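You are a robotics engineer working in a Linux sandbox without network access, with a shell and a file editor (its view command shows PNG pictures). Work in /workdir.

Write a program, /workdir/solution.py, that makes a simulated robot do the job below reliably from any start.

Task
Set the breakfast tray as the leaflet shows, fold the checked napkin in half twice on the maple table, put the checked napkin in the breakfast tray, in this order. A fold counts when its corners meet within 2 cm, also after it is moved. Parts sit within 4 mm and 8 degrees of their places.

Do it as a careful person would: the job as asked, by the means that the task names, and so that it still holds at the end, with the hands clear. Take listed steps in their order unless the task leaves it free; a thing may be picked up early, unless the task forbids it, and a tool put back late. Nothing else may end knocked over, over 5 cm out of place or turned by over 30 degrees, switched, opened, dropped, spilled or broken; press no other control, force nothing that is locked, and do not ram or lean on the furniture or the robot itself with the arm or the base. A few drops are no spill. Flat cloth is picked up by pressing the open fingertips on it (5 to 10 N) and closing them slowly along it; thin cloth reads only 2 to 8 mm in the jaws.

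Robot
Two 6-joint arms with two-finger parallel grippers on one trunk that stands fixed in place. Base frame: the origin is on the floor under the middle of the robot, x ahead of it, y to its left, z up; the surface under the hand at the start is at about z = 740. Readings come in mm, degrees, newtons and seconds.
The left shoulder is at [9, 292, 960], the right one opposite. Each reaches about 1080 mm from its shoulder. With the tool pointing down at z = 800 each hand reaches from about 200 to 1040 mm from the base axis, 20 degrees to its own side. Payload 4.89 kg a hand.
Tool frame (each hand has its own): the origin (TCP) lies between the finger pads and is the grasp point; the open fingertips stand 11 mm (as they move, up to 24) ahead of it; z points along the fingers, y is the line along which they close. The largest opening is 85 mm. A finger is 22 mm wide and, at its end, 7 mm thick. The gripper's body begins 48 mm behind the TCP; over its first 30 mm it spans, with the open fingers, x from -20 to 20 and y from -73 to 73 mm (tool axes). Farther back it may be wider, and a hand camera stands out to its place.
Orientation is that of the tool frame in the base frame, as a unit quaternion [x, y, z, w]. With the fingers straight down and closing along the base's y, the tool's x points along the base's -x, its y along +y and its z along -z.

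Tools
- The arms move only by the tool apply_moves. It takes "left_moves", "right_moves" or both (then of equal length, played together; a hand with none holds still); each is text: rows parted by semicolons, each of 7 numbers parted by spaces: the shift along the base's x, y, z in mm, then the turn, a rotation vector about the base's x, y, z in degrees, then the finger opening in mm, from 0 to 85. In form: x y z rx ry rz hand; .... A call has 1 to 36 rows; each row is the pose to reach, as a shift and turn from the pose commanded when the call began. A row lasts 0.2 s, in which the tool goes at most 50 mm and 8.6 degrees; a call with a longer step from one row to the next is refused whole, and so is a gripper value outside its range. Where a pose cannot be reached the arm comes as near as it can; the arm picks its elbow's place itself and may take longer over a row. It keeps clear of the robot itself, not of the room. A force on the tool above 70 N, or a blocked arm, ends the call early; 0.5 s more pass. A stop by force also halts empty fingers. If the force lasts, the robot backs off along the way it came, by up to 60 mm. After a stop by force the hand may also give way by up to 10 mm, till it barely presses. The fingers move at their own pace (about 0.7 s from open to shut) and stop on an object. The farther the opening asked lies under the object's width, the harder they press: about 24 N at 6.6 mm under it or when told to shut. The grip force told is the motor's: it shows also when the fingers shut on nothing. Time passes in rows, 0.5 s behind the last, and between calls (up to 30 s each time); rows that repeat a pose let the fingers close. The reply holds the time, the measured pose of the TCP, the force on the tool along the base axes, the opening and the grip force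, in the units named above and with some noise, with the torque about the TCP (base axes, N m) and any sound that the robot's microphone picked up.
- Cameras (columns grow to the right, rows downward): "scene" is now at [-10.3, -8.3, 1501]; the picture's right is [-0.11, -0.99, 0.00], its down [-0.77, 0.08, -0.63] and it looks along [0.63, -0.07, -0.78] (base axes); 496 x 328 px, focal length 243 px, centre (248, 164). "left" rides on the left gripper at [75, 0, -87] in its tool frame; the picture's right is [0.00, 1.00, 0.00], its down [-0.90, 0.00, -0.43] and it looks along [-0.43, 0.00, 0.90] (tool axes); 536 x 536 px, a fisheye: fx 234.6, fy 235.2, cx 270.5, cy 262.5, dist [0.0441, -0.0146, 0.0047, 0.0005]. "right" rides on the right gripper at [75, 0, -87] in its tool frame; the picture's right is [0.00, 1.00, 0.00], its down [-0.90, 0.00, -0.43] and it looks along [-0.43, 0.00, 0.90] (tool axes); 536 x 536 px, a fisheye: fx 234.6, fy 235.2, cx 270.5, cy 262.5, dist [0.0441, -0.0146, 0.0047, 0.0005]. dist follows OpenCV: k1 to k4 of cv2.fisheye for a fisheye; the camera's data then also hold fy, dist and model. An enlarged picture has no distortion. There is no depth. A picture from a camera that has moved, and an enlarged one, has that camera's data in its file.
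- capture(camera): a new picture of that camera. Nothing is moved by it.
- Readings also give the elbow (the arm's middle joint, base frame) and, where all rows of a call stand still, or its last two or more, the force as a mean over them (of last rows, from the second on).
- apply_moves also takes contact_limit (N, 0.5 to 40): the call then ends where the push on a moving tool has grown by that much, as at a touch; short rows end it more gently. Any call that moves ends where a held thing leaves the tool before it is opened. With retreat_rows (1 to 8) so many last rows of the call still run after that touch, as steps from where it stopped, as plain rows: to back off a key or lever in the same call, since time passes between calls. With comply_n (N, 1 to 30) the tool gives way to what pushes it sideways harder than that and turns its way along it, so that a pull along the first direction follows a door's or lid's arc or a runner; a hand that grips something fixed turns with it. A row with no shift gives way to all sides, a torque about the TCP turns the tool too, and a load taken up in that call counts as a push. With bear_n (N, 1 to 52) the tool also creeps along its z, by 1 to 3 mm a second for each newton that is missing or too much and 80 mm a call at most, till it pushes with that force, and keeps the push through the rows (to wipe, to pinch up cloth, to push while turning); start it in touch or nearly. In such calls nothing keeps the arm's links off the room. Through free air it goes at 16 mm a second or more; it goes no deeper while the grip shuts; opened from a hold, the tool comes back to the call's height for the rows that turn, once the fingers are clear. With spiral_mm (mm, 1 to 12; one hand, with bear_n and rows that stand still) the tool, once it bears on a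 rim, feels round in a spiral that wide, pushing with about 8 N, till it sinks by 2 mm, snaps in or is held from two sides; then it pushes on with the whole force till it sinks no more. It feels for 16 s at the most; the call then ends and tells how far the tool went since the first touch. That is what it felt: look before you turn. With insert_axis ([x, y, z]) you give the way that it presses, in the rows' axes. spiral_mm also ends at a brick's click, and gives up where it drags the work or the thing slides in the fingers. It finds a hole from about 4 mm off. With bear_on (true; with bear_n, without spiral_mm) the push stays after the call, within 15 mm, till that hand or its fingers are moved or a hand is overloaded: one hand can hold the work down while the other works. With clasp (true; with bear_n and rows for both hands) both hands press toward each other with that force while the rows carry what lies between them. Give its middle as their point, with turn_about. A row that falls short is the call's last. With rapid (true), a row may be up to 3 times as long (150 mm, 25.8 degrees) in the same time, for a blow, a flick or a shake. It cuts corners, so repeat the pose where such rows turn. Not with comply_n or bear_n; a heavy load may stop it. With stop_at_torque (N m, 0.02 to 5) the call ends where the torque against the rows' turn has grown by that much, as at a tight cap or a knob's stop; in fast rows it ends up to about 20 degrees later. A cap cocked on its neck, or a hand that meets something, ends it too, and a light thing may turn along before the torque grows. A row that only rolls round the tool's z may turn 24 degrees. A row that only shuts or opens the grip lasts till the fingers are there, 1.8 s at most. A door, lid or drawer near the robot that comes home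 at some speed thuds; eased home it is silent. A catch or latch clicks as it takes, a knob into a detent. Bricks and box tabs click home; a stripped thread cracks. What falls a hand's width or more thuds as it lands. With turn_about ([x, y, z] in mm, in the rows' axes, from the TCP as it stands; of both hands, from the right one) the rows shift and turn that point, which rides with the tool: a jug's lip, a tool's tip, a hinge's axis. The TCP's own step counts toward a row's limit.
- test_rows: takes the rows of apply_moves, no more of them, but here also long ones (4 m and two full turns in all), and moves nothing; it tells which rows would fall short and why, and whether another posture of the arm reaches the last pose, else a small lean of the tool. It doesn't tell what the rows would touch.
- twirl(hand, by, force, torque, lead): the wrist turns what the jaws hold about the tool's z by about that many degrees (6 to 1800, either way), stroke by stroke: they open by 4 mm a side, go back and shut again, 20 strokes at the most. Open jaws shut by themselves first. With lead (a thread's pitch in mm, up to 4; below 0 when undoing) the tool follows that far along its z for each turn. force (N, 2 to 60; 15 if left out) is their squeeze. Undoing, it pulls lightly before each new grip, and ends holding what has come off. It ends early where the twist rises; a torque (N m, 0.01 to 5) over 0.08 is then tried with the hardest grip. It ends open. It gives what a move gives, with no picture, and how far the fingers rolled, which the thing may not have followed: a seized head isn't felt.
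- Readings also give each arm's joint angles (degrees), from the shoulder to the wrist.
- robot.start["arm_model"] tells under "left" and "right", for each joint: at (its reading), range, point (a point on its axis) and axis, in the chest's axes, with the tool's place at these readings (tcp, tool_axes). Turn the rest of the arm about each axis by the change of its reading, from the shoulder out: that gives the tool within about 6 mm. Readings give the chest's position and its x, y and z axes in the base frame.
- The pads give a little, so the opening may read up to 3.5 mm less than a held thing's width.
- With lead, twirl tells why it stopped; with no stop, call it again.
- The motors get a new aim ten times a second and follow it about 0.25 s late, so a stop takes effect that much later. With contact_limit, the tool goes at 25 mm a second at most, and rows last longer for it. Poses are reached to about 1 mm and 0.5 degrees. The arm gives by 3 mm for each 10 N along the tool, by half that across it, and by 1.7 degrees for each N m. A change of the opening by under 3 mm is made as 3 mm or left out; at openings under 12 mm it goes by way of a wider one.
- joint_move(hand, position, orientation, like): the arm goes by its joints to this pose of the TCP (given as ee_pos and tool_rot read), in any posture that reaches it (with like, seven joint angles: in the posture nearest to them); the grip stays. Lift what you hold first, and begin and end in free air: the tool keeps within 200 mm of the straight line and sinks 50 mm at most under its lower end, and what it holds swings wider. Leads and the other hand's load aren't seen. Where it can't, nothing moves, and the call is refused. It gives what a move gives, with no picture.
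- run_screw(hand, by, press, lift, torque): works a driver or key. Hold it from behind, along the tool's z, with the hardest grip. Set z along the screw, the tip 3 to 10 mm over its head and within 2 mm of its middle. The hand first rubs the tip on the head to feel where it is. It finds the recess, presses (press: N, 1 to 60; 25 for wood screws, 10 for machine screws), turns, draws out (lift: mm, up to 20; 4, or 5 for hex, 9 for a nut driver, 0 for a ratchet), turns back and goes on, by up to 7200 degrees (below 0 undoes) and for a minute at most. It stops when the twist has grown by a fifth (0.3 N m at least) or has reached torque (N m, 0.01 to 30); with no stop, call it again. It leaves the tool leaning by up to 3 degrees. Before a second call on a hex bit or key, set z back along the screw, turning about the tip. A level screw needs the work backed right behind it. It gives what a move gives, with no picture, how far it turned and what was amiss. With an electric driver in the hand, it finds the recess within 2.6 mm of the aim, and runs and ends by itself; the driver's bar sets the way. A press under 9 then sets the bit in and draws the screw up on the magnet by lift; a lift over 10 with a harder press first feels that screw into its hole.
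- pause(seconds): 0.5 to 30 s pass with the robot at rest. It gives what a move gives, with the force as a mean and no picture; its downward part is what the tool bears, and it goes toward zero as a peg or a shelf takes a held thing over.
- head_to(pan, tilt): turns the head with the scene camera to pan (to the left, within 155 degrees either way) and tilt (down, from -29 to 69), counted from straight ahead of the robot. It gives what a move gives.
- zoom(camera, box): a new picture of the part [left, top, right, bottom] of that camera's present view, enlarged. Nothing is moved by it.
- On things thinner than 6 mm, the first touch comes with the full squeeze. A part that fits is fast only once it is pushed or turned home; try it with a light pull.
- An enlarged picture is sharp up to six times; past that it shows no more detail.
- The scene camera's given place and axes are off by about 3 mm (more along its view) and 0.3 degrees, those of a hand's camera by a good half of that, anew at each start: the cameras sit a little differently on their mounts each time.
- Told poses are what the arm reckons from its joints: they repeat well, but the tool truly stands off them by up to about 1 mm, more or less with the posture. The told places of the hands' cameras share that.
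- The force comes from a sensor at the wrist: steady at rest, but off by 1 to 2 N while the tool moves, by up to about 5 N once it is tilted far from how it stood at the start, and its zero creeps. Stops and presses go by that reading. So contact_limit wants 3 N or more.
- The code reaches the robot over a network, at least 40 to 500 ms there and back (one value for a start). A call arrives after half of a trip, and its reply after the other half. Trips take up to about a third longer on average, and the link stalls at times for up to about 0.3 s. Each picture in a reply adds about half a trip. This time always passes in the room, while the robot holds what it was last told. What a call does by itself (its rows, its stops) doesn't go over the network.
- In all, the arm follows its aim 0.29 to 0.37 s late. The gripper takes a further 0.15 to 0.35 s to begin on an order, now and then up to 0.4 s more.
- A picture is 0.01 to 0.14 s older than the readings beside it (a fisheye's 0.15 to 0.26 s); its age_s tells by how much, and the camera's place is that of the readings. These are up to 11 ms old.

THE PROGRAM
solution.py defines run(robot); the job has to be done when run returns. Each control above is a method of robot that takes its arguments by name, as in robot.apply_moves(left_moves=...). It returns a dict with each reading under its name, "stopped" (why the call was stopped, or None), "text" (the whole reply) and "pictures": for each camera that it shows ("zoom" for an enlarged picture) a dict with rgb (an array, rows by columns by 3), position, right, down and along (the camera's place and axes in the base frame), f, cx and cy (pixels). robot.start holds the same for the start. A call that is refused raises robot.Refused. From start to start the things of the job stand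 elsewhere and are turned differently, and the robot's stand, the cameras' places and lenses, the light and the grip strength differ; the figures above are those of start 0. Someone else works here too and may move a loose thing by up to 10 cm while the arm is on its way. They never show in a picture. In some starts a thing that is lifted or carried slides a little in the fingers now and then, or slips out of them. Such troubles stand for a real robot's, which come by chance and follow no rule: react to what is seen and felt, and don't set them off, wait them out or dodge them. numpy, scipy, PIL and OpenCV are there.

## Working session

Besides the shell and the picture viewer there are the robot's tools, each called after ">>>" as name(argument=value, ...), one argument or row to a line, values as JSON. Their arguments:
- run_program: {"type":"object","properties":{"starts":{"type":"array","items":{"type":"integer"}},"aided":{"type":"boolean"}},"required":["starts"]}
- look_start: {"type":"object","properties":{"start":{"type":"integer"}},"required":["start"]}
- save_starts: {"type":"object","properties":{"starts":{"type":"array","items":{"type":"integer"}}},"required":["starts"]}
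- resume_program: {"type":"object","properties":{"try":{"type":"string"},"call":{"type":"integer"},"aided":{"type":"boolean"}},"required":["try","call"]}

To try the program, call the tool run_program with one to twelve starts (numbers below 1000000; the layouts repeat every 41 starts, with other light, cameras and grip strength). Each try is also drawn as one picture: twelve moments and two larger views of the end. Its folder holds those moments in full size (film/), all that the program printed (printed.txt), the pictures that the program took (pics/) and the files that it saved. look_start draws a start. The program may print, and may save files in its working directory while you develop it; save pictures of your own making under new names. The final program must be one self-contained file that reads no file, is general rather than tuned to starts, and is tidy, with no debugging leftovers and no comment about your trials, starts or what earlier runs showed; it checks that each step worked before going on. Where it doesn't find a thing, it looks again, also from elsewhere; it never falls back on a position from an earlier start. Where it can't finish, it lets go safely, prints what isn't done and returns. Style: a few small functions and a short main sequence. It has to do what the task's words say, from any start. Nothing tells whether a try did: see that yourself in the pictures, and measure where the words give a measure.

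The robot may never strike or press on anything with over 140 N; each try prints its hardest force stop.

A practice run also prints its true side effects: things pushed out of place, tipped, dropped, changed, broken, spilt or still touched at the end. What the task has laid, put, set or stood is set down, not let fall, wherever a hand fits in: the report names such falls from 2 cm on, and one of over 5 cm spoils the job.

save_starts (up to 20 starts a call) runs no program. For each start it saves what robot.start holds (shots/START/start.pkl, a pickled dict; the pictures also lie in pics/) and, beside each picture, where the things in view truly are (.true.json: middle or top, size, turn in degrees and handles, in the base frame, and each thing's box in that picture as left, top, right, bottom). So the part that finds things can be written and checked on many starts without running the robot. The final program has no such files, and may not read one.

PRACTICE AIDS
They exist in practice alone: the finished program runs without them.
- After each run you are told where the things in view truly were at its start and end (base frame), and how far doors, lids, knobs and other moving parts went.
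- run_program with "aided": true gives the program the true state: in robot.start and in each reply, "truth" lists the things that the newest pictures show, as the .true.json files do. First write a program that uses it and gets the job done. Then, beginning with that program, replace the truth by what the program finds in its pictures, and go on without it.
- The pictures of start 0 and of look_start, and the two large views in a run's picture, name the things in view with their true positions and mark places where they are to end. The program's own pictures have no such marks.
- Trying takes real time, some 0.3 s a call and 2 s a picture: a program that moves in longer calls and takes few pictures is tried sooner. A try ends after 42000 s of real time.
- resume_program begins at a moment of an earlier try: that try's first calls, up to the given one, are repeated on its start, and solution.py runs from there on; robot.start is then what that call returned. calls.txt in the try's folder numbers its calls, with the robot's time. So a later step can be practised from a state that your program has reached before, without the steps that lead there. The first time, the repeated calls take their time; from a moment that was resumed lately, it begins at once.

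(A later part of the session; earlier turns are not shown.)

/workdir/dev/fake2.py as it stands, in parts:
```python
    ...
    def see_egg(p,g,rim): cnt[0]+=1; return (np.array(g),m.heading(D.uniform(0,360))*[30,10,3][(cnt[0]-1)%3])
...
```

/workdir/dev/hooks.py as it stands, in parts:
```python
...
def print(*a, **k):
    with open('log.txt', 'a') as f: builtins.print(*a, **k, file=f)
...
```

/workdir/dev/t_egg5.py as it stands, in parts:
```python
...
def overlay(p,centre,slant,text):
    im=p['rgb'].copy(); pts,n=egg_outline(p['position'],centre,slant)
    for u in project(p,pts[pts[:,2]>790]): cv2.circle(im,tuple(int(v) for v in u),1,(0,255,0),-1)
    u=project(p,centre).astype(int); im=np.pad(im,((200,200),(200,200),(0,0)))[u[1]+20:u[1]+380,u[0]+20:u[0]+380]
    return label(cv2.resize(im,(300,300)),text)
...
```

```bash
cd /workdir; cat src/c_see.py src/d_act.py
```

```text
# ---------------------------------------------------------------- seeing the napkin

SIDE = 293.0    # length of the napkin's side
CHECK = 33.5    # period of its pattern
BORDER = 4.4    # a hem runs this far outside the middle of a stripe
ACROSS = np.linspace(2, 2 + CHECK, 16, endpoint=False)


@dataclass
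class Corner:
    """A square corner; the cloth lies between its side `first` and the side left of that."""
    tip: np.ndarray
    first: np.ndarray

    @property
    def second(self):
        return perp(self.first)


@dataclass
class Hem:
    """A straight piece of the napkin's own border, with the cloth on its left."""
    start: np.ndarray
    end: np.ndarray
    quality: float
    first_corner: Corner = None
    last_corner: Corner = None

    @property
    def along(self):
        return unit(self.end - self.start)

    @property
    def length(self):
        return dist(self.start, self.end)


def cloth_mask(top):
    """Where the napkin is. Its colours lie on one curve from white to yellow; wood is redder."""
    lit = top.seen & (top.light > -1.3)
    tint = np.clip(top.yellow, -0.3, 0.7)
    curve = np.array([-0.23, 0.36, -0.055])
    dots = morph(lit & (top.yellow > 0.26) & (top.red - np.polyval(curve, tint) < 0.07), cv2.MORPH_OPEN, 2 / top.scale)
    dots &= largest(away(dots) * top.scale < 24, dots)
    if dots.sum() * top.scale ** 2 < 400:
        return None
    gap = away(dots) * top.scale
    core = morph(dots, cv2.MORPH_CLOSE, 20 / top.scale) & lit
    curve[1:] += np.polyfit(tint[core], (top.red - np.polyval(curve, tint))[core], 1)
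    shade = top.light - blur(top.light * dots, 14 / top.scale) / (blur(dots, 14 / top.scale) + 1e-12)
    features = np.dstack([70 + 900 * (top.red - np.polyval(curve, tint)),
                          120 + 150 * np.minimum(top.yellow, -0.22), 120 + 25 * np.clip(shade, -3, 0.2)])
    labels = np.where((gap > 32) | ~top.seen, cv2.GC_BGD, cv2.GC_PR_BGD).astype(np.uint8)
    labels[core | (lit & (gap < 24) & (features[..., 0] < 88) & (shade > -0.3))] = cv2.GC_PR_FGD
    labels[morph(dots, cv2.MORPH_ERODE, 2 / top.scale) | morph(core, cv2.MORPH_ERODE, 10 / top.scale)] = cv2.GC_FGD
    box = ndimage.find_objects((gap < 48).astype(int))[0]
    part = np.ascontiguousarray(labels[box])
    cv2.setRNGSeed(0)
    cv2.grabCut(np.ascontiguousarray(features[box].clip(0, 255).astype(np.uint8)), part, None,
                np.zeros((1, 65)), np.zeros((1, 65)), 2, cv2.GC_INIT_WITH_MASK)
    labels[box] = part
    return ndimage.binary_fill_holes(largest(morph(labels & 1, cv2.MORPH_OPEN, 2 / top.scale)))


def straight_runs(outline, tolerance=4.0, least=45):
    count, ring, runs, last = len(outline), np.vstack([outline, outline]), [], 0
    for first in range(count):
        last, grew = max(last, first + 2), False
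        while last + 1 < first + count:
            chord = ring[first:last + 2] - ring[first]
            if np.abs(chord @ perp(chord[-1])).max() >= tolerance * np.linalg.norm(chord[-1]):
                break
            last, grew = last + 1, True
        if grew and dist(ring[last], ring[first]) >= least:
            runs.append(ring[first:last + 1])
    return runs


def hem_offset(wave):
    """How far a hem lies from the line at which the phase of the stripes was taken."""
    return wrap(np.angle(wave) * CHECK / (2 * np.pi) - BORDER, CHECK / 2)


class Cloth:
    """The napkin in a top view: its outline, hems and corners."""

    def __init__(self, top, mask):
        self.top, self.mask = top, mask.astype(np.float32)
        self.pattern = np.clip(1 - np.exp(-top.yellow - 0.24), 0, 0.62)
        self.pattern /= np.percentile(self.pattern[mask], 90)
        self.centre = top.world(np.argwhere(mask).mean(0))
        self.openness = mask.sum() * (top.scale / SIDE) ** 2
        self.outline = self.trace(mask)
        self.hems = self.find_hems()
        self.corners = []
        for corner in filter(None, (c for hem in self.hems for c in (hem.first_corner, hem.last_corner))):
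            if all(dist(corner.tip, known.tip) > 12 for known in self.corners):
                self.corners.append(corner)

    def trace(self, mask, spacing=3.0):
        contour = max(cv2.findContours(mask.astype(np.uint8), cv2.RETR_EXTERNAL, cv2.CHAIN_APPROX_NONE)[0], key=len)
        ring = self.top.world(ndimage.gaussian_filter1d(contour[:, 0, ::-1].astype(float), 2, axis=0, mode='wrap'))
        if cv2.contourArea(ring.astype(np.float32), oriented=True) < 0:
            ring = ring[::-1]
        ring = np.vstack([ring, ring[:1]])
        run = np.r_[0, np.cumsum(np.linalg.norm(np.diff(ring, axis=0), axis=1))]
        return np.stack([np.interp(np.arange(0, run[-1], spacing), run, c) for c in ring.T], 1)

    def covers(self, xy):
        return self.top.at(self.mask, xy) > 0.5

    def weave(self, origin, along, lengths, depths=ACROSS):
        """Complex amplitudes of the stripes that run along a strip and of those that cross it."""
        strip = self.top.at(self.pattern, origin + lengths[:, None, None] * along + depths[None, :, None] * perp(along))
        strip = (strip - strip.mean()) / 0.16
        return (np.mean(strip * np.exp(2j * np.pi * depths / CHECK)[None, :]),
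                np.mean(strip * np.exp(2j * np.pi * lengths / CHECK)[:, None]))

    def hem_along(self, run):
        """The hem that a straight run of the outline follows; None where it is a mere fold."""
        middle = run[2:-2].mean(0)
        along = np.linalg.svd(run[2:-2] - middle, full_matrices=False)[2][0]
        along *= np.sign(along @ (run[-1] - run[0]))
        lengths = np.arange((run[0] - middle) @ along, (run[-1] - middle) @ along, 2.0)
        waves = {turn: self.weave(middle, heading(bearing(along) + turn), lengths)[0] for turn in range(-10, 11)}
        turn = max(waves, key=lambda t: abs(waves[t]))
        wave = waves[turn]
        if abs(wave) < 0.55 or abs(hem_offset(wave)) > 4 or abs(np.radians(turn)) * np.ptp(lengths) > 9:
            return None
        along = heading(bearing(along) + turn)
        line = middle + perp(along) * hem_offset(wave) + np.arange(lengths[0] - 25, lengths[-1] + 25)[:, None] * along
        line = line[largest(self.covers(line + 7 * perp(along)) & ~self.covers(line - 9 * perp(along)))]
        return Hem(line[0], line[-1], abs(wave)) if len(line) > 40 else None

    def corner_at(self, guess, first_side):
        """The napkin's own corner near a place, if the cloth lies flat there, left of `first_side`."""
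        sides = [heading(bearing(first_side) + turn) for turn in range(-12, 13, 2)]
        x = max(sides, key=lambda side: np.abs(self.weave(guess, side, ACROSS)).sum())
        y, waves = perp(x), np.array(self.weave(guess, x, ACROSS))
        if np.abs(waves).min() < 0.55 or np.abs(hem_offset(waves)).max() > 5.5:
            return None
        corner = guess + y * hem_offset(waves[0]) + x * hem_offset(waves[1])
        out = np.arange(10, 45, 3.0)[:, None]
        inside, outside = (self.covers(corner + np.vstack([out * x + d * y, out * y + d * x])).mean() for d in (6, -6))
        return Corner(corner, x) if inside > 0.9 and outside < 0.1 else None

    def grain(self, xy):
        """Heading of the threads round a place, to a quarter turn."""
        slope = np.dstack(np.gradient(blur(self.pattern, 2))) @ (1, 1j) * morph(self.mask, cv2.MORPH_ERODE, 5)
        weight = np.exp(-np.sum((self.top.world(np.dstack(np.indices(slope.shape))) - xy) ** 2, -1) / 800)
        return np.degrees(np.angle(np.sum(weight * np.abs(slope) ** 2 * np.exp(4j * np.angle(slope))))) / 4

    def rough_corners(self):
        """Tips of the outline whose sides roughly follow the threads."""
        ring, found = self.outline, []
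        ahead, behind = ((np.roll(ring, shift, 0) - ring) @ (1, 1j) for shift in (-12, 12))
        angle = np.angle(behind / ahead, deg=True) % 360
        for k in np.flatnonzero((angle == ndimage.minimum_filter1d(angle, 15, mode='wrap')) & (angle < 145)):
            inward = np.angle(ahead[k], deg=True) + angle[k] / 2
            turn = wrap(self.grain(ring[k] + 38 * heading(inward)) - inward + 45, 90)
            if abs(turn) < 32:
                found.append(Corner(ring[k], heading(inward - 45 + turn)))
        return found

    def outer_corner(self, guess, first_side):
        """The square corner of the outline near a place, whether hems or folds make it."""
        ring, outward = self.outline, -unit(first_side + perp(first_side))
        near = np.linalg.norm(ring - guess, axis=1) < 70
        if not near.any():
            return None
        ring = np.roll(ring, -np.argmax(np.where(near, ring @ outward, -np.inf)), 0)
        ahead, behind = ring[4:22], ring[-21:-3]

        def misfit(x):
            offsets = np.r_[ahead @ perp(x) - np.median(ahead @ perp(x)), behind @ x - np.median(behind @ x)]
            return np.abs(offsets).mean()

        x = min((heading(bearing(first_side) + turn) for turn in range(-25, 26)), key=misfit)
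        tip = x * np.median(behind @ x) + perp(x) * np.median(ahead @ perp(x))
        return Corner(tip, x) if misfit(x) < 4 else None

    def box(self):
        """The corners of the rectangle that fits the outline best, and how far the outline strays from it."""
        ring, tangents = self.outline, np.roll(self.outline, -3, 0) - np.roll(self.outline, 3, 0)
        tangents = tangents @ (1, 1j)
        yaw = np.degrees(np.angle(np.sum(tangents ** 4))) / 4
        sides = [heading(yaw + 90 * k) for k in range(4)]
        lines = [np.median(ring[np.abs(np.angle(tangents / (side @ (1, 1j)))) < np.pi / 4] @ perp(side)) for side in sides]
        depth = np.min([ring @ perp(side) - line for side, line in zip(sides, lines)], 0)
        return ([Corner(perp(sides[k]) * lines[k] + perp(sides[k - 1]) * lines[k - 1], sides[k]) for k in range(4)],
                np.abs(depth).max())

    def find_hems(self):
        found, kept = filter(None, map(self.hem_along, straight_runs(self.outline))), []
        for hem in sorted(found, key=lambda h: -h.length * min(h.quality, 0.9)):
            middle = (hem.start + hem.end) / 2
            if not any(k.along @ hem.along > 0.9 and 0 < (middle - k.start) @ k.along < k.length for k in kept):
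                hem.first_corner = self.corner_at(hem.start, hem.along)
                hem.last_corner = self.corner_at(hem.end, perp(hem.along))
                kept.append(hem)
        return kept


def see_edge(top, guess):
    """Where along x the table's front edge runs, from the step in brightness and colour."""
    band = np.abs(top.world(np.indices(top.light.shape)[0][:, :1])[:, 0] - guess) < 25
    step = sum(np.abs(np.median(np.gradient(image, axis=0), axis=1)) for image in (top.light, top.red, top.yellow))
    return top.world((np.argmax(blur(step[:, None], 1)[:, 0] * band), 0))[0]


def see_cloth(pictures, centre, half, z=TABLE + 2, scale=1.0):
    top = Top(pictures, centre, half, z, scale)
    mask = cloth_mask(top)
    return Cloth(top, mask) if mask is not None and mask.sum() * scale ** 2 > 1500 else None


# ---------------------------------------------------------------- handling the napkin

GAPE = 42.0             # opening at the start of a pinch
REACH = GAPE / 2 + 7    # a pinch is centred this far inside the hem, so both fingertips stand on the cloth
MARGIN = 15.0           # and this far from the corner beside it
SPINE = 7.0             # or this far from a crease, so the fingers take the crease itself
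NEAREST = 113.0         # least distance between the two hands
HANG = 300.0            # height from which the napkin hangs free
JUT = 24.0              # how far the folded napkin stands out over the table's edge to be gripped
SCOOP = 50.0            # the fingers come at it there this far turned to their hand's own side
ASIDE = 118.0           # and at least this far from the middle, where the arm has room
SINGLE = 2.8            # one pinched layer reads less than this
PRESS = 4.0             # force with which fingertips smooth or slide the cloth


@dataclass
class Hold:
    """Two pinches on one border, in the order that has the cloth on the left.

    Each is a place and the border's direction there. `taut` is how far apart they may be drawn,
    and `corners` counts those of them that sit at one of the napkin's own corners.
    """
    places: tuple
    directions: tuple
    taut: float
    corners: int

    @property
    def span(self):
        return dist(*self.places)

    @property
    def turn(self):
        """Heading from the border into the cloth."""
        return float(wrap(bearing(self.places[0] - self.places[1]) - 90, 360))

    @property
    def promise(self):
        skew = max(abs(wrap(bearing(way) - self.turn - 90, 180)) for way in self.directions)
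        return self.span + 45 * self.corners - 0.35 * abs(self.turn) - 3 * max(0.0, skew - 10)


def corner_hold(first, last, corners):
    margin = MARGIN if corners == 2 else MARGIN + 7
    places = (first.tip + margin * first.first + REACH * first.second,
              last.tip + margin * last.second + REACH * last.first)
    return Hold(places, (first.first, -last.second), SIDE - 2 * margin, corners)


def hem_holds(hem):
    """Holds on a hem: at its ends, and farther in for where an end is out of reach."""
    ends = [corner.tip + sign * MARGIN * hem.along if corner else None
            for corner, sign in ((hem.first_corner, 1), (hem.last_corner, -1))]
    firsts = [ends[0]] + [hem.start + d * hem.along for d in (24, 50, 80)]
    lasts = [ends[1]] + [hem.end - d * hem.along for d in (24, 50, 80)]
    inward = REACH * perp(hem.along)
    return [Hold((a + inward, b + inward), (hem.along, hem.along), (b - a) @ hem.along, int(i * j == 0))
            for i, a in enumerate(firsts) for j, b in enumerate(lasts) if a is not None and b is not None]


def holds(cloth, bench):
    """The ways to take the napkin with both hands."""
    found = [hold for hem in cloth.hems for hold in hem_holds(hem)]
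    ends = [(corner, 1) for corner in cloth.corners]
    ends += [(corner, 0) for corner in cloth.rough_corners() if cloth.openness > 0.44]
    for a, own_a in ends:
        for b, own_b in ends:
            way = b.tip - a.tip
            if (own_a + own_b and 120 < np.hypot(*way) < SIDE + 12
                    and min(unit(way) @ a.first, -unit(way) @ b.second) > 0.85):
                found.append(corner_hold(a, b, own_a + own_b))
    return [hold for hold in found if min(hold.span, hold.taut) > 104
            and all(bench.free(place, perp(along)) and cloth.covers(place + 20 * perp(along))
                    for place, along in zip(hold.places, hold.directions))]


def tips(cloth, bench):
    """Places to lift the napkin by with one hand: how promising each is, and the way into the cloth from it."""
    options = [(dist(c.tip, cloth.centre) + 110, c.tip, unit(c.first + c.second)) for c in cloth.corners]
    ring = cloth.outline
    for tip, before, after in zip(ring[::3], np.roll(ring, 12, 0)[::3], np.roll(ring, -12, 0)[::3]):
        inward = perp(unit(after - before))
        if cloth.covers(tip + 45 * inward):
            options.append((dist(tip, cloth.centre) + ((before + after) - 2 * tip) @ inward - 50, tip, inward))
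    return [(promise, tip + 30 * inward, inward) for promise, tip, inward in options
            if bench.free(tip + 30 * inward, inward) and dist(tip, ARM_BASE['right']) < 890]


def look_down(rig, xy, half=230):
    """Look at a square of the table with the right hand's camera."""
    rig.travel(left=pose(PARK['left'], HIGH, 0, 0, 0, 85), right=pose(xy + (50, 0), TABLE + 1.9 * half, 0, 0, 0, 85))
    return see_cloth(rig.tiles('right', xy, half), xy, half)


def fingers_at(xy, height, yaw, tilt=0.0):
    """The way point that has the tips of nearly shut fingers at a height above the table."""
    return aim(np.array([*xy, TABLE + height]), TOUCH - TABLE, yaw, tilt)


def abreast(middle, span, height, turn=0.0):
    """Way points for two hands that hold a border, cameras outward. They lean apart where the wrists would meet."""
    tilt = max(0.0, NEAREST + 120 * np.sin(np.radians(turn)) ** 2 - span) / 9
    side = heading(turn + 90) * span / 2
    return {'left': fingers_at(middle + side, height, turn - 90, tilt),
            'right': fingers_at(middle - side, height, turn + 90, tilt)}


def together(steps):
    return {hand: [step[hand] for step in steps] for hand in steps[0]}


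def raised(ways, height, grip=KEEP):
    return {hand: np.r_[way[:2], way[2] + height, way[3:6], grip] for hand, way in ways.items()}


def stroke(rig, hands, start, end, force):
    """Let a push on the table build up, then move the fingers at an even pace.

    The slight rocking keeps the rows at their normal length.
    """
    def row(hand, opening, rock):
        way = rig.pose(hand)
        return pose(z=way[2] + finger_length(opening) - finger_length(start), yaw=way[3] + 0.6 * rock, grip=opening)

    openings = [start, start, *np.linspace(start, end, int(abs(end - start) / 5) + 1)]
    rig.move(bear_n=force, **{hand: [row(hand, gap, k % 2 == 0) for k, gap in enumerate(openings)] for hand in hands})


def pinch(rig, ways, clearance, force):
    """Press open fingertips on the cloth and close them."""
    rig.move(**together([raised(ways, 45, GAPE), raised(ways, clearance)]))
    rig.move(contact_limit=4, **raised(ways, -13))
    stroke(rig, ways, GAPE, 0, force)


def unpinch(rig, hands):
    """Undo a pinch: the fingertips press lightly and draw the ridge flat as they open."""
    rig.move(contact_limit=3, **{hand: pose(z=TOUCH - 8) for hand in hands})
    stroke(rig, hands, 0, GAPE, PRESS)
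    rig.move(step=30, **{hand: pose(z=TOUCH + 70) for hand in hands})


def let_go(rig, hands):
    rig.move(**{hand: pose(grip=GAPE) for hand in hands})
    rig.move(step=30, **{hand: pose(z=TOUCH + 110) for hand in hands})


def holding(rig):
    return [hand for hand in HANDS if rig.grip[hand] < 1 and rig.width(hand) > 0.8]


def grasp(rig, ways):
    """Pinch till every hand feels cloth."""
    missed = ways
    for force in (7, 10, 10):
        pinch(rig, missed, 9, force)
        missed = {hand: way for hand, way in missed.items() if hand not in holding(rig)}
        if not missed:
            return True
        unpinch(rig, missed)
    return False


def trail_out(rig, lane, hand, side):
    """Trail the napkin along the table from the place that one hand holds; it starts on the given side."""
    other = HANDS[hand == 'left']
    start, end = (lane + (130, y * side) for y in (210, -210))
    rig.insist(**{hand: pose(z=TOUCH + 300), other: [pose(z=HIGH, grip=85), pose(PARK[other], HIGH, 0, 0, 0)]})
    rig.insist(**{hand: [fingers_at(start, 350, 0), pose(), fingers_at(end, 10, 0)]})
    unpinch(rig, [hand])


def lift_by_tip(rig, lane, options):
    """Trail the napkin out with the right hand, by the best of some places where the fingers get a single layer."""
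    if not options:
        raise Trouble('the napkin lies where the fingers cannot get at it')
    for spare in (2, 1, 0):
        _, spot, inward = max(options, key=lambda option: option[0])
        options = [option for option in options if dist(option[1], spot) > 70]
        yaw = easy_yaw('right', spot, bearing(inward) - 90)
        ways = {'right': fingers_at(spot, 0, yaw)}
        rig.travel(**raised(ways, 150, GAPE))
        pinch(rig, ways, 24, 7)
        if holding(rig) and (rig.width('right') < SINGLE or not spare or not options):
            return trail_out(rig, lane, 'right', np.sign(inward @ heading(yaw + 90)))
        let_go(rig, ['right'])
        if not options:
            break


def approach(rig, hold):
    """How both hands can stand over a hold, turned its way or the opposite way, and the way points to it."""
    middle = np.mean(hold.places, 0)
    for turn, order in ((hold.turn, (0, 1)), (wrap(hold.turn + 180, 360), (1, 0))):
        ways = abreast(middle, hold.span, 0, turn)
        for hand, k in zip(HANDS, order):
            ways[hand][3] += wrap(bearing(hold.directions[k]) - ways[hand][3], 180)
        steps = [abreast(middle, 340, 220), abreast(middle, 290, 190, turn), raised(ways, 110, GAPE), ways]
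        if abs(turn) < 105 and rig.reaches(**together(steps)):
            return turn, steps
    return None


def hoist(rig, lane, hold, turn):
    """Lift the napkin till it hangs and draw the hands apart till its border is taut; tells their distance."""
    start, end = np.mean(hold.places, 0), lane + (80, 0)
    span = hold.taut if hold.taut < hold.span + 10 else hold.span
    rig.insist(**together([abreast(start + k * (end - start), hold.span + k * (span - hold.span),
                                   130 + k * (HANG - 130), turn * (1 - k)) for k in np.linspace(0, 1, 5)]))
    if span < hold.taut and len(holding(rig)) == 2:
        if rig.move(step=2.5, contact_limit=4, **abreast(end, hold.taut, HANG)):
            return dist(rig.position('left'), rig.position('right')) - 6
    return hold.taut


def draw_on(rig, lane, stance, depth):
    """Draw the lower half of the hanging napkin onto the table over the front edge, which smooths it."""
    rig.insist(**together([stance(lane + (-10, 0), HANG), stance(lane + (-10, 0), 185)]))
    rig.insist(step=28, **together([stance(lane + (x, 0), z) for x, z in ((140, 185), (depth, 105))]))


def lay_down(rig, lane, stance):
    """Leave the held border on the napkin, well behind the one that lies in front."""
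    rig.insist(step=30, **together([stance(lane + (x, 0), z) for x, z in ((230, 100), (205, 50), (168, 14))]))
    let_go(rig, HANDS)


def trailing_corners(rig, lane, length):
    """The two corners that lie on the table, that far apart, while the opposite border is held; the left one first."""
    tips = []
    for hand, first_side in (('left', heading(-90)), ('right', heading(0))):
        guess = lane + (50, SIGN[hand] * length / 2)
        cloth = see_cloth([rig.zoom(hand, guess, 90)], guess, 90)
        corner = cloth and cloth.outer_corner(guess, first_side)
        if not corner:
            return None
        tips.append(corner.tip)
    return tips if abs(dist(*tips) - length) < 11 else None


def fold_over(rig, lane, stance, length, depth):
    """Lay out the hanging napkin and, if it lies true, bring the held corners down on the lying ones."""
    draw_on(rig, lane, stance, depth)
    tips = len(holding(rig)) == 2 and trailing_corners(rig, lane, length)
    if not tips:
        lay_down(rig, lane, stance)
        return False
    middle, turn = np.mean(tips, 0), bearing(tips[0] - tips[1]) - 90
    rig.insist(step=20, **together([stance(middle + x * heading(turn), z, turn)
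                                    for x, z in ((120, 95), (60, 55), (REACH - 2, 25), (REACH - 2, 10))]))
    return True


def wipe_off(rig, hand, outward):
    """Let go of a corner that is held by its faces and stroke it down."""
    way = rig.pose(hand)
    rig.move(**{hand: pose(grip=16)})
    rig.move(step=12, **{hand: [pose(way[:2] + d * outward, way[2] + z) for d, z in ((24, 2), (38, 20))]})
    rig.move(**{hand: pose(z=way[2] + 100)})


def neat(cloth, length, width, slack):
    """The corners of the napkin if it lies as a rectangle of that size."""
    if cloth is None:
        return None
    corners, stray = cloth.box()
    sides = sorted(dist(corners[k].tip, corners[k + 1].tip) for k in range(2))
    return corners if max(abs(sides[1] - length), abs(sides[0] - width), stray - 3) < slack else None


def slide(rig, spot, yaw, goal, turned):
    """Press two fingertips on the folded napkin and slide it."""
    ways = {'right': fingers_at(spot, 0, yaw)}
    rig.travel(**raised(ways, 90, 80))
    rig.move(**raised(ways, 4))
    rig.move(contact_limit=3, **raised(ways, -20))
    rig.move(step=12, bear_n=PRESS, right=[pose(spot), pose(spot), pose(goal, yaw=turned)])
    rig.move(step=30, right=pose(z=TOUCH + 60))


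def push_to_edge(rig, hand, edge, corners, skew):
    """Slide the folded napkin till the near corner that a hand is to take juts out, with the napkin turned by `skew`.

    Tells where that corner and the one behind it are, and where along x the edge runs.
    """
    side, width, measured = SIGN[hand], None, False
    for _ in range(5):
        inward = max((corner.first for corner in corners), key=lambda way: way[0])
        tips = np.array([corner.tip for corner in corners])
        far, width = tips[np.argmax(tips @ (inward - side * perp(inward)))], width or np.ptp(tips @ inward)
        tip = far - width * inward
        if measured and abs(edge - tip[0] - JUT) < 4 and side * tip[1] > ASIDE - 10:
            return tip, far, edge
        goal, ahead = np.array([edge - JUT, side * ASIDE]), heading(skew)
        slide(rig, tip + 75 * inward + side * 70 * perp(inward), bearing(inward),
              goal + 75 * ahead + side * 70 * perp(ahead), skew)
        length = np.ptp(tips @ perp(inward))
        cloth = look_down(rig, goal + 70 * ahead + side * length / 2 * perp(ahead), 60 + length / 2)
        corners = neat(cloth, length, width - 3, 14)
        if not corners:
            break
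        edge, measured = see_edge(cloth.top, edge), True
    return None


def under(hand, xy, height, lean, opening):
    """The way point of a leaning hand that has its lower fingertip at a place."""
    side = SIGN[hand]
    way = pose(xy, TABLE + height, side * (SCOOP - 90), 0, side * lean, opening)
    way[:3] -= attitude(way).apply([0, -side * opening / 2, finger_length(opening)])
    return way


def take_corner(rig, hand, tip, edge):
    """Grip all layers of a jutting corner by their faces; tells where the fingertips are, if they hold it."""
    ahead, spot = heading(SIGN[hand] * SCOOP), np.array([edge - 11.5, tip[1] + SIGN[hand] * 19])
    for lean in (55, 50, 45, 40):
        steps = [under(hand, spot, 110, 0, 75)] + [under(hand, spot - back * ahead, z, lean, 75)
                                                   for back, z in ((20, 50), (42, 10), (42, -30), (14, -34))]
        if rig.reaches(**{hand: steps}):
            break
    rig.travel(**{hand: steps[:2]})
    rig.move(step=25, **{hand: steps[2:]})
    for _ in range(3):
        rise = [under(hand, spot - (out, 0), z, lean, opening)
                for out, z, opening in [(0, -30, 72), *np.linspace((0, -18, 56), (3, 2, 33), 4)]]
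        if not rig.move(contact_limit=4, **{hand: rise}):
            break
        spot = spot - (4, 0)
    spot = spot - (3, 0)
    rig.move(**{hand: [under(hand, spot, 2, lean, opening) for opening in (22, 11, 0)]})
    if hand in holding(rig):
        return spot
    rig.move(step=25, **{hand: [under(hand, spot - 45 * ahead, 10, lean, 40), under(hand, spot, 110, 0, 40)]})
    return None


def lay_in_tray(rig, tray):
    """Trail the hanging napkin across the tray's floor, away from the block, and wipe the fingers off its corner."""
    centre, length, floor = tray.middle, SIDE / 2 ** 0.5 - 27, FLOOR - TABLE
    outward = bearing(centre - ARM_BASE['right'])
    back = min((heading(tray.yaw + a) for a in (45, 135)), key=lambda v: abs(wrap(bearing(v) + 90 - outward, 180)))
    yaw, end = easy_yaw('right', centre, bearing(back) + 90), centre - 70 * back

    def above(share, height):
        return fingers_at(end + share * length * back, floor + height, yaw)

    rig.insist(step=30, right=[above(1.1, HANG), above(1.1, length + 15), pose(), pose()])
    rig.insist(step=20, right=[above(1.1, length), above(0.3, 0.25 * length), above(0, 9)])
    wipe_off(rig, 'right', -back)
```

```bash
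cd /workdir; cat src/e_napkin.py src/f_main.py; cat dev/mk.sh dev/hooks.py dev/traylog.py dev/clothlog.py dev/e16.py dev/dbg.py dev/util.py dev/t_egg5.py
```

```text
# ---------------------------------------------------------------- the napkin's steps

def find_napkin(rig, xy, half):
    """The whole napkin in one view; it is looked for at a place first, then all over the table."""
    for _ in range(4):
        cloth = look_down(rig, xy, half)
        if cloth and np.abs(cloth.outline - xy).max() < half - 6:
            return cloth
        cloth = cloth or see_cloth(survey(rig), MIDDLE, 700, scale=2.0)
        if cloth:
            xy, half = (cloth.outline.min(0) + cloth.outline.max(0)) / 2, 250
    raise Trouble('the napkin is not to be seen')


def swing(rig, lane, hold, turn, steps):
    """Lift the napkin by a hold and lay it out, folded in half if it hangs true from two of its corners.

    Tells whether it was folded, and how much its border fell short of the length that was expected.
    """
    rig.travel(**together(steps[:-1]))
    if grasp(rig, steps[-1]):
        rig.move(**raised(steps[-1], 130))
    if len(holding(rig)) < 2:
        rig.insist(**raised(steps[-1], 20))
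        let_go(rig, HANDS)
        return False, 0
    span = hoist(rig, lane, hold, turn)

    def stance(middle, height, turn=0.0):
        return abreast(middle, span, height, turn)

    if len(holding(rig)) == 1:
        hand, = holding(rig)
        trail_out(rig, lane, hand, SIGN[hand] * (1 if turn == hold.turn else -1))
    elif hold.corners < 2 or turn != hold.turn or span < hold.taut - 10:
        draw_on(rig, lane, stance, 230)
        lay_down(rig, lane, stance)
    elif fold_over(rig, lane, stance, SIDE, 210):
        unpinch(rig, HANDS)
        return True, 0
    return False, hold.taut - span


class Spreader:
    """Opens the napkin bit by bit till it can be folded, and changes its ways when they lead nowhere."""

    def __init__(self, rig, bench):
        self.rig, self.bench, self.dice = rig, bench, np.random.default_rng(0)
        self.swings = self.misses = 0

    def trail(self, cloth):
        self.swings = self.misses = 0
        options = [(promise + self.dice.uniform(0, 40), *rest) for promise, *rest in tips(cloth, self.bench)]
        lift_by_tip(self.rig, self.bench.lane, options)

    def step(self, cloth):
        """Handle the napkin once; tells whether that folded it."""
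        sideways = self.misses >= 2
        least = 120 if sideways else 150 + 600 * max(0.0, 0.42 - cloth.openness)
        options = [hold for hold in holds(cloth, self.bench)
                   if hold.promise > least and (abs(hold.turn) > 45 or not sideways)]
        if self.swings < 6 and self.bench.tray.depth(cloth.centre) < 0:
            for hold in sorted(options, key=lambda hold: -hold.promise - self.dice.uniform(0, 15))[:8]:
                way_in = approach(self.rig, hold)
                if way_in:
                    folded, short = swing(self.rig, self.bench.lane, hold, *way_in)
                    self.swings += 1
                    self.misses = 0 if sideways else self.misses + (hold.corners == 2) * (1 + (short > 30))
                    return folded
        self.trail(cloth)
        return False


def clear_heap(rig, bench, spreader, pictures):
    """Trail the crumpled napkin to the front of the table, where it is out of the way of the parts."""
    heap = see_cloth(pictures, MIDDLE, 700, scale=2.0)
    view = heap.centre if heap else MIDDLE, 150
    for _ in range(5):
        cloth = find_napkin(rig, *view)
        if cloth.centre[0] < bench.front[0] + 200:
            bench.front[0] = see_edge(cloth.top, bench.front[0])
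            return
        spreader.trail(cloth)
        view = bench.lane + (130, 0), 250
    raise Trouble('the napkin cannot be drawn out')


def draw_aside(rig, edge, corners):
    """Slide the once folded napkin along the front edge to where the left hand can take its right end."""
    centre = np.mean([corner.tip for corner in corners], 0)
    shift = np.array([min(0.0, edge + 125 - centre[0]), ASIDE + SIDE / 2 - centre[1]])
    along = max((corner.first for corner in corners), key=lambda way: way[1])
    if shift[1] < 30:
        return corners
    slide(rig, centre + 90 * along, bearing(along) - 90, centre + shift + (0, 90), 0)
    return neat(look_down(rig, centre + shift, 190), SIDE, SIDE / 2, 14)


def fold_again(rig, lane, corners):
    """Make the second fold. The left hand grips the two open corners by their faces, the right one pinches the crease."""
    corners = draw_aside(rig, lane[0], corners)
    jutting = corners and push_to_edge(rig, 'left', lane[0], corners, -15)
    if not jutting:
        return False
    tip, far, edge = jutting
    rig.travel(right=pose((edge + 200, -200), TOUCH + HANG, 90))
    near = take_corner(rig, 'left', tip, edge)
    if near is None:
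        return False
    inward, width = unit(far - tip), dist(far, tip)
    crease, turn = far - SPINE * inward + REACH * perp(inward), bearing(inward) + 90
    margin, reach = (near - tip) @ inward, (near - tip) @ perp(inward)
    ways = {'right': fingers_at(crease, 0, turn + 90, 12)}
    rig.travel(right=[fingers_at(crease + (60, 0), 220, turn + 90, 12), raised(ways, 110, GAPE)['right']])
    if not grasp(rig, ways):
        wipe_off(rig, 'left', -heading(SCOOP))
        return False

    def stance(middle, height, turn=0.0):
        side = heading(turn + 90)
        left = middle + (width / 2 - margin) * side + (reach + 11 - REACH) * heading(turn)
        return {'left': fingers_at(left, height + min(35 - reach, height / 5), turn - 90, 25),
                'right': fingers_at(middle - (width / 2 - SPINE) * side, height, turn + 90,
                                    12 * abs(np.sin(np.radians(turn))))}

    lane = np.array([edge, lane[1]])
    start, end = (near + crease) / 2 + (50, 20), lane + (80, 0)
    rig.insist(step=30, **together([stance(start + k * (end - start), 130 + k * (HANG - 130), turn * (1 - k))
                                    for k in np.linspace(0, 1, 5)]))
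    if not fold_over(rig, lane, stance, width, 225):
        return False
    unpinch(rig, ['right'])
    wipe_off(rig, 'left', -heading(rig.pose('left')[3] + 90))
    return True


def stow(rig, bench, corners):
    """Carry the twice folded napkin to the tray by its open corner; tells whether it was taken up."""
    jutting = push_to_edge(rig, 'right', bench.front[0], corners, 0)
    spot = take_corner(rig, 'right', jutting[0], jutting[2]) if jutting else None
    if spot is None:
        return False
    ahead = heading(-SCOOP)
    rig.insist(step=25, right=[under('right', spot + 25 * ahead, 70, 35, 0),
                               fingers_at(spot + 110 * ahead, 200, 90 - SCOOP), pose(z=TOUCH + HANG)])
    lay_in_tray(rig, bench.tray)
    return True


def fold_and_stow(rig, bench, spreader, folds=0):
    """Go on from whatever state the napkin is seen in, till it lies in the tray, folded twice."""
    second_lane = np.array([bench.front[0], -ASIDE - SIDE / 4])
    view = bench.lane + (130, 0), 250
    for _ in range(60):
        cloth = find_napkin(rig, *view)
        corners = folds and neat(cloth, SIDE / folds + folds, SIDE / 2, 11)
        if not corners:
            folds, view = int(spreader.step(cloth)), (bench.lane + (130, 0), 250)
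        elif folds == 1:
            folds += fold_again(rig, second_lane, corners)
            view = second_lane + (105, 0), 135
        elif min(bench.tray.depth(corner.tip) for corner in corners) < 0:
            view = (bench.tray.middle, 150) if stow(rig, bench, corners) else (second_lane + (70, 0), 150)
        else:
            return
    raise Trouble('the napkin is not folded twice and laid in the tray')


# ---------------------------------------------------------------- the job

def let_go_safely(rig):
    """Lower what the hands still hold till it touches, let go of it and draw the hands back."""
    for hand in HANDS:
        if rig.width(hand) > rig.grip[hand] + 0.8:
            rig.move(contact_limit=4, **{hand: pose(z=TOUCH)})
            rig.move(**{hand: pose(grip=rig.width(hand) + 25)})
    park(rig)


def run(robot):
    rig, steps = Rig(robot), ['set the breakfast tray', 'fold the napkin twice', 'put the napkin in the tray']
    try:
        bench, pictures = find_bench(rig)
        spreader = Spreader(rig, bench)
        clear_heap(rig, bench, spreader, pictures)
        set_tray(rig, bench)
        steps.pop(0)
        fold_and_stow(rig, bench, spreader)
        park(rig)
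    except (Trouble, robot.Refused) as trouble:
        let_go_safely(rig)
        print(f'Stopped, as {trouble}. Not done: {", ".join(steps)}.')
#!/bin/sh
# usage: mk.sh extra files...   (development build with logging hooks)
cd /workdir; cat src/a_base.py src/b_tray.py src/b2_set.py src/c_see.py src/d_act.py src/e_napkin.py src/f_main.py dev/dbg.py dev/hooks.py "$@" > solution.py; python -m py_compile solution.py


import pickle, time, builtins
LOG = []; T0 = time.time(); TRUTH = {}
def print(*a, **k):
    with open('log.txt', 'a') as f: builtins.print(*a, **k, file=f)
class Spy:
    def __init__(s, robot): s._r = robot; s.start = robot.start; s.Refused = robot.Refused; s.calls = 0; s.latest = []; s.keep(robot.start); s.npics = 0
    def resumed(s):
        s.start = dict(s._r.start); s.start['pictures'] = {c: s.capture(camera=c)['pictures'][c] for c in ('left', 'right', 'scene')}; return s
    def keep(s, r):
        if r.get('pictures') and r.get('truth') is not None: s.latest = r['truth']
        for t in r.get('truth') or []: TRUTH[t['name'] + ('_top' if 'top' in t else '')] = t
    def __getattr__(s, name):
        def call(**kw):
            r = getattr(s._r, name)(**kw); s.calls += 1; s.keep(r); s.npics += name in ('zoom', 'capture')
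            if name == 'apply_moves' and r['stopped'] and 'contact_limit' not in kw: print(f' [STOP call {s.calls}: {str(r["stopped"])[:70]}]', end='')
            if name == 'test_rows' and 'fall short' in r['text']: print(' [short:', r['text'][:110].replace('hand would fall short', '').replace('\n', ' '), ']', end='')
            return r
        return call
def note(rig, tag, **kw):
    N = TRUTH.get('checked napkin')
    LOG.append(dict(tag=tag, call=rig.robot.calls, npics=rig.robot.npics, t=rig.reply['time_s'], N=N, pose={h: rig.pose(h) for h in HANDS}, w={h: rig.width(h) for h in HANDS}, **kw))
    pickle.dump(LOG, open('log.pkl', 'wb')); return N
def snap_tips(rig, hand, tag):
    rig.zoom(hand, rig.position(hand)[:2], 60, rig.position(hand)[2] - 20); note(rig, tag, hand=hand)
_see = see_cloth; VIEWS = []
def see_cloth(pictures, centre, half, **kw):
    c = _see(pictures, centre, half, **kw)
    name = f'v{len(VIEWS):02d}.png'; VIEWS.append(name)
    cv2.imwrite(name, draw(c, TRUTH.get('checked napkin'), name=name[:3], top=c.top if c else Top(pictures, centre, half, **kw))[:, :, ::-1])
    return c
def gaps(N):
    C = np.array(N['own_corners']); return [round(dist(C[i], C[j])) for i, j in ((0, 1), (1, 2), (2, 3), (3, 0), (0, 2), (1, 3))]
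def true_bench():
    tb, b = TRUTH['maple table_top']['top'], TRUTH['breakfast tray']; g = TRUTH.get('grey side tray', dict(centre=[tb[0] + 15, tb[1] + 228], yaw=-90))
    return Bench(np.array([tb[0] - 400, tb[1]]), Tray(np.array(b['centre'][:2]), b['yaw']), Tray(np.array(g['centre'][:2]), g['yaw'], (280, 330)))
def stage(rig, tag, **kw):
    N = note(rig, tag, view=len(VIEWS) - 1, **kw); print(f'\n{tag} v{len(VIEWS) - 1} call {rig.robot.calls} t {rig.reply["time_s"]:.0f} real {time.time() - T0:.0f} open {N["lies_open"]} top {N["top_z"] - 740:.0f}', gaps(N), end=''); return N

def report(rig, tag, xy, half):
    cloth = look_down(rig, xy, half); N = stage(rig, tag)
    if cloth: C, stray = cloth.box(); print(' box', [round(dist(C[k].tip, C[k - 1].tip)) for k in range(2)], f'stray {stray:.0f} z', (np.array(N['own_corners'])[:, 2] - 740).round().astype(int).tolist(), end='')
    return cloth
def spy(name, after, before=None):
    f = globals()[name]
    def g(*a, **k):
        if before: before(*a, **k)
        r = f(*a, **k); after(r, *a, **k); return r
    globals()[name] = g
NAME = {'egg cup': 'egg cup', 'egg': 'boiled egg', 'salt shaker': 'small salt shaker', 'pepper shaker': 'small pepper shaker'}; RIG = []
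def fmt(v, d=1): return str(np.round(np.asarray(v, float), d).tolist()).replace(' ', '').replace('.0,', ',').replace('.0]', ']')
def true_part(kind, xy):
    c = [t for t in RIG[0].robot.latest if t['name'] == NAME[kind.name] and 'centre' in t and dist(t['centre'][:2], xy[:2]) < 60]
    return min(c, key=lambda t: dist(t['centre'][:2], xy[:2])) if c else None
def _off(kind, xy):
    t = true_part(kind, xy); return fmt(xy[:2] - np.array(t['centre'][:2])) if t else '?'
spy('glance', lambda r, rig, point, half=70: note(rig, 'glance' if half == 70 else 'egg', truth=rig.robot.latest, point=np.array(point), offset=rig.offset['right'].copy()))
spy('calibrate', lambda r, rig, bench: print('\ncalib', fmt(rig.offset['right'][:2]), fmt(rig.offset['scene'][:2]), 'breakfast tray' in TRUTH and fmt(bench.tray.centre - TRUTH['breakfast tray']['centre'][:2]), end=''))
spy('find_part', lambda r, rig, bench, kind, *a: print(f'\n{kind.name[:6]:6} t{rig.reply["time_s"]:.0f} c{rig.robot.calls} found', _off(kind, r), end=''))
spy('pick_up', lambda r, rig, kind, foot, yaw, tilt: print(f' tilt {tilt:.0f} see', _off(kind, foot), f'w {rig.width("right")}', '' if r else 'MISS', end=''))
spy('see_seat', lambda r, rig, bench, kind, k, *a: print(f' w {rig.width("right")} seat', r is not None and fmt(r[:2] - bench.tray.hole(k)), r is not None and kind is EGG and _off(CUP, r), end=''))
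spy('lower', lambda r, rig, kind, foot, yaw, tilt: print(' high', fmt(rig.position('right') - aim(foot + (0, 0, kind.waist), kind.ahead, yaw, tilt)[:3]), '' if r else 'NOT IN', end=''))
spy('sits', lambda r, rig, kind, foot: print(' sits' if r else ' NOT SEEN', end=''))
spy('find_tray_again', lambda r, *a: print(' TRAY AGAIN', end=''))
def _egg(r, rig, centre):
    t = true_part(EGG, centre); print('\n    egg', r and (fmt(r[0] - centre) + ' ' + fmt(r[1]) + f' {np.hypot(*r[1]):.1f}'), 'true', t and t['tilt'], end='')
spy('look_at_egg', _egg)
def _withdraw(rig, opening):
    if rig.robot.start.get('truth') and 45 < opening < 55 and rig.position('right')[2] > 800:
        rig.zoom('right', rig.position('right')[:2], 50, 795); t = true_part(EGG, rig.position('right'))
        print(' rel', t and true_part(CUP, rig.position('right')) and fmt(np.array(t['centre']) - [*true_part(CUP, rig.position('right'))['centre'][:2], 797]), end='')
spy('withdraw', lambda *a: None, _withdraw)
_grips = grips
def grips(rig, kind):
    if kind is EGG and rig.position('right')[2] > 805 and rig.position('right')[2] < 825: print(f' turn w {rig.width("right")}', end='')
    return _grips(rig, kind)
def rel(origin): return str((np.array(TRUTH['checked napkin']['own_corners']) - [*origin, 740]).round().astype(int).tolist()).replace(' ', '')
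def widths(rig): return [rig.width(h) for h in HANDS]
def truth(rig, tag, xy, z=760, camera='scene'):
    rig.zoom(camera, xy, 120 if camera == 'scene' else 70, z); N = note(rig, tag); C = np.array(N['own_corners'])
    print(f'\n {tag} t {rig.reply["time_s"]:.0f} w', widths(rig), gaps(N), rel(C.mean(0)[:2]), 'at', C.mean(0)[:2].round(), end='')
def _look(r, rig, xy, half=230):
    stage(rig, 'look' if half > 220 else 'check')
    if r: 
        C, stray = r.box(); print(f' a {r.openness:.2f} box', [round(dist(C[k].tip, C[k - 1].tip)) for k in range(2)], f'stray {stray:.0f}', end='')
        if stray < 20: print('', rel(np.mean(TRUTH['checked napkin']['own_corners'], 0)[:2]), end='')
    if rig.reply['time_s'] > LIMIT[0]: raise Enough
LIMIT = [1e9]
spy('look_down', _look)
spy('pinch', lambda r, rig, ways, *a: print(' pinch', [rig.width(h) for h in ways], end=''))
spy('hoist', lambda r, rig, lane, hold, turn: print(f' hold {hold.span:.0f}>{r:.0f}/{hold.taut:.0f} c{hold.corners} turn {hold.turn:.0f}/{turn:.0f} w', widths(rig), end=''))
spy('trail_out', lambda r, rig, lane, hand, side: print(' trail', hand, end=''))
spy('trailing_corners', lambda r, rig, lane, span: (stage(rig, 'half'), print(' w', widths(rig), 'seen', r and [(c - lane).round().tolist() for c in r], 'true', rel(lane), end='')))
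spy('push_to_edge', lambda r, *a: r and print(' tip', r[0].round(), f'edge {r[2] - TRUTH["maple table_top"]["top"][0] + 400:.0f}', rel(r[0]), end=''))
spy('take_corner', lambda r, rig, hand, tip, edge: truth(rig, 'scooped', tip, 745, hand))
spy('fold_and_stow', lambda r, rig, bench, *a, **k: print(' STOWED off', ((np.array(TRUTH['checked napkin']['centre'][:2]) - bench.tray.middle) @ np.array([heading(bench.tray.yaw), heading(bench.tray.yaw + 90)]).T).round(), end=''))
class Enough(Exception): pass
def run(robot):
    rig = Rig(Spy(robot)); RIG.append(rig)
    try:
        bench, pictures = find_bench(rig); set_tray(rig, bench); print('\nDONE', end='')
    except Exception as e:
        import traceback; print('\nEND', traceback.format_exc()[-400:] if not isinstance(e, Trouble) else e); let_go_safely(rig)
    print(' t', rig.reply['time_s'], 'real', round(time.time() - T0))


def draw(c, N=None, pts=(), name='', top=None):
    top = top or c.top
    im = top.rgb.astype(np.uint8).copy()
    px = lambda q: tuple(int(round(v)) for v in ((np.asarray(q[:2]) - top.origin) / top.scale)[::-1])
    if c is not None:
        cv2.drawContours(im, cv2.findContours(c.mask.astype(np.uint8), 0, 1)[0], -1, (0, 0, 255), 1)
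        for h in c.hems:
            cv2.line(im, px(h.start), px(h.end), (0, 200, 0), 2)
            for q in (h.first_corner, h.last_corner):
                if q is not None: cv2.circle(im, px(q.tip), 7, (255, 0, 255), 2)
    for q in (N['own_corners'] if N else []): cv2.circle(im, px(q), 3, (255, 0, 0), -1)
    for q in pts: cv2.drawMarker(im, px(q), (0, 0, 0), 0, 14, 2)
    im = im[::-1, ::-1].copy(); cv2.putText(im, name, (3, 18), 0, 0.6, (0, 0, 255), 2); return im
import json,glob,cv2,numpy as np,pickle,re,sys,os
sys.path.insert(0,os.path.dirname(__file__))
from mont import mont
def load(f):
    p={k:(np.array(v) if isinstance(v,list) else v) for k,v in json.load(open(f[:-4]+'.json')).items()}
    p['rgb']=cv2.imread(f)[:,:,::-1].copy(); return p
def runs(no): return sorted(glob.glob(f'runs/{no}_*'),key=lambda d:int(re.findall(r'\d+',d)[-1]))
def pics(d): return [f for f in sorted(glob.glob(d+'/pics/*.png')) if '/000_' not in f]
def label(im,t): cv2.putText(im,str(t),(3,14),0,0.5,(255,255,0),1); return im
def save(ims,cols,name='a'): cv2.imwrite(f'view/{name}.png',mont(ims,cols)[:,:,::-1])
def logged(d):
    """log entries of a run with the picture that was taken last before each"""
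    LL=pickle.load(open(d+'/log.pkl','rb')); P=pics(d); shift=len(P)-max(x['npics'] for x in LL) if int(d.split('/')[-1][:3])<22 else 0
    for l in LL: l['file']=P[l['npics']+shift-1] if l['npics'] else None; l['start']=int(d.split('start')[1])
    return LL
def calibrated(l):
    from scipy.spatial.transform import Rotation
    p=load(l['file'])
    if p['position'][2]<1400 and 'offset' in l:
        q=l['pose']['right']; p['position']=p['position']+Rotation.from_euler('ZXY',[q[3],q[5],180-q[4]],degrees=True).apply(l['offset'])
    return p
import sys,time; sys.path.insert(0,'dev')
from util import *
exec(open('src/a_base.py').read()); exec(open('src/b_tray.py').read())
np.set_printoptions(suppress=True,linewidth=200,precision=1)
def cases(no='022'):
    out=[]
    for d in runs(no):
        L=[l for l in logged(d) if l['tag']=='egg']
        for a,b in zip(L[::2],L[1::2]):
            t=min([t for t in b['truth'] if t['name']=='boiled egg'],key=lambda t:dist(t['centre'][:2],b['point'][:2]))
            out.append((a['start'],[calibrated(a),calibrated(b)],b['point'],t))
    return out
def overlay(p,centre,slant,text):
    im=p['rgb'].copy(); pts,n=egg_outline(p['position'],centre,slant)
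    for u in project(p,pts[pts[:,2]>790]): cv2.circle(im,tuple(int(v) for v in u),1,(0,255,0),-1)
    u=project(p,centre).astype(int); im=np.pad(im,((200,200),(200,200),(0,0)))[u[1]+20:u[1]+380,u[0]+20:u[0]+380]
    return label(cv2.resize(im,(300,300)),text)
if __name__=='__main__':
    ims=[]; E=[]
    for s,P,g,t in cases():
        r=see_egg(P,g,789); a=np.hypot(*r[1]); E.append(a-t['tilt'])
        if abs(E[-1])>0.9 and t['tilt']<15: print(s,r[1],round(a,1),t['tilt']); ims+=[overlay(p,*r,f"{s} {a:.1f} {t['tilt']}") for p in P]
    E=np.array(E); print(len(E),np.median(E),np.sort(E)); save(ims[:18],6)
```

```bash
cd /workdir; python - <<'EOF'
import re
s=open('dev/t_egg5.py').read()
s=s.replace("r=see_egg(P,g,789); a=np.hypot(*r[1]); E.append(a-t['tilt'])","r=see_egg(P,g,789)\n        if r is None: print(s,'none',t['tilt']); ims+=[overlay(p,g,(0,0),f'{s} none') for p in P]; continue\n        a=np.hypot(*r[1]); E.append(a-t['tilt'])")
open('dev/t_egg5.py','w').write(s)
EOF
time python dev/t_egg5.py; ls -la view/a.png
```

```text
3 [ 3.9 -6.1] 7.3 9
3 none 9
3 [-0.1 -5.1] 5.1 7
5 [ 1.4 11.9] 12.0 11
8 [9.1 4.1] 10.0 9
8 [-2.9 -0.2] 2.9 4
11 [-6.   0.5] 6.1 7
14 [-0.5  8. ] 8.0 7
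14 [-0.4  3.2] 3.3 2
33 [-4.7 10.1] 11.1 10
75 0.13134346414996578 [-1.9 -1.7 -1.1 -0.9 -0.8 -0.8 -0.7 -0.7 -0.6 -0.5 -0.5 -0.4 -0.4 -0.4 -0.4 -0.3 -0.3 -0.3 -0.2 -0.1 -0.1 -0.1 -0.1 -0.1 -0.1 -0.1 -0.1 -0.1 -0.  -0.   0.   0.1  0.1  0.1  0.1  0.1  0.1  0.1  0.1
  0.2  0.2  0.2  0.2  0.3  0.3  0.3  0.3  0.3  0.4  0.4  0.4  0.4  0.4  0.4  0.4  0.5  0.5  0.5  0.5  0.5  0.6  0.6  0.7  0.7  0.7  0.8  0.8  0.9  0.9  1.   1.   1.   1.1  1.3  2. ]
-rw-r--r-- 1 agent agent 2169296 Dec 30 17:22 view/a.png
real	0m24.356s
user	0m20.959s
sys	0m3.587s
```

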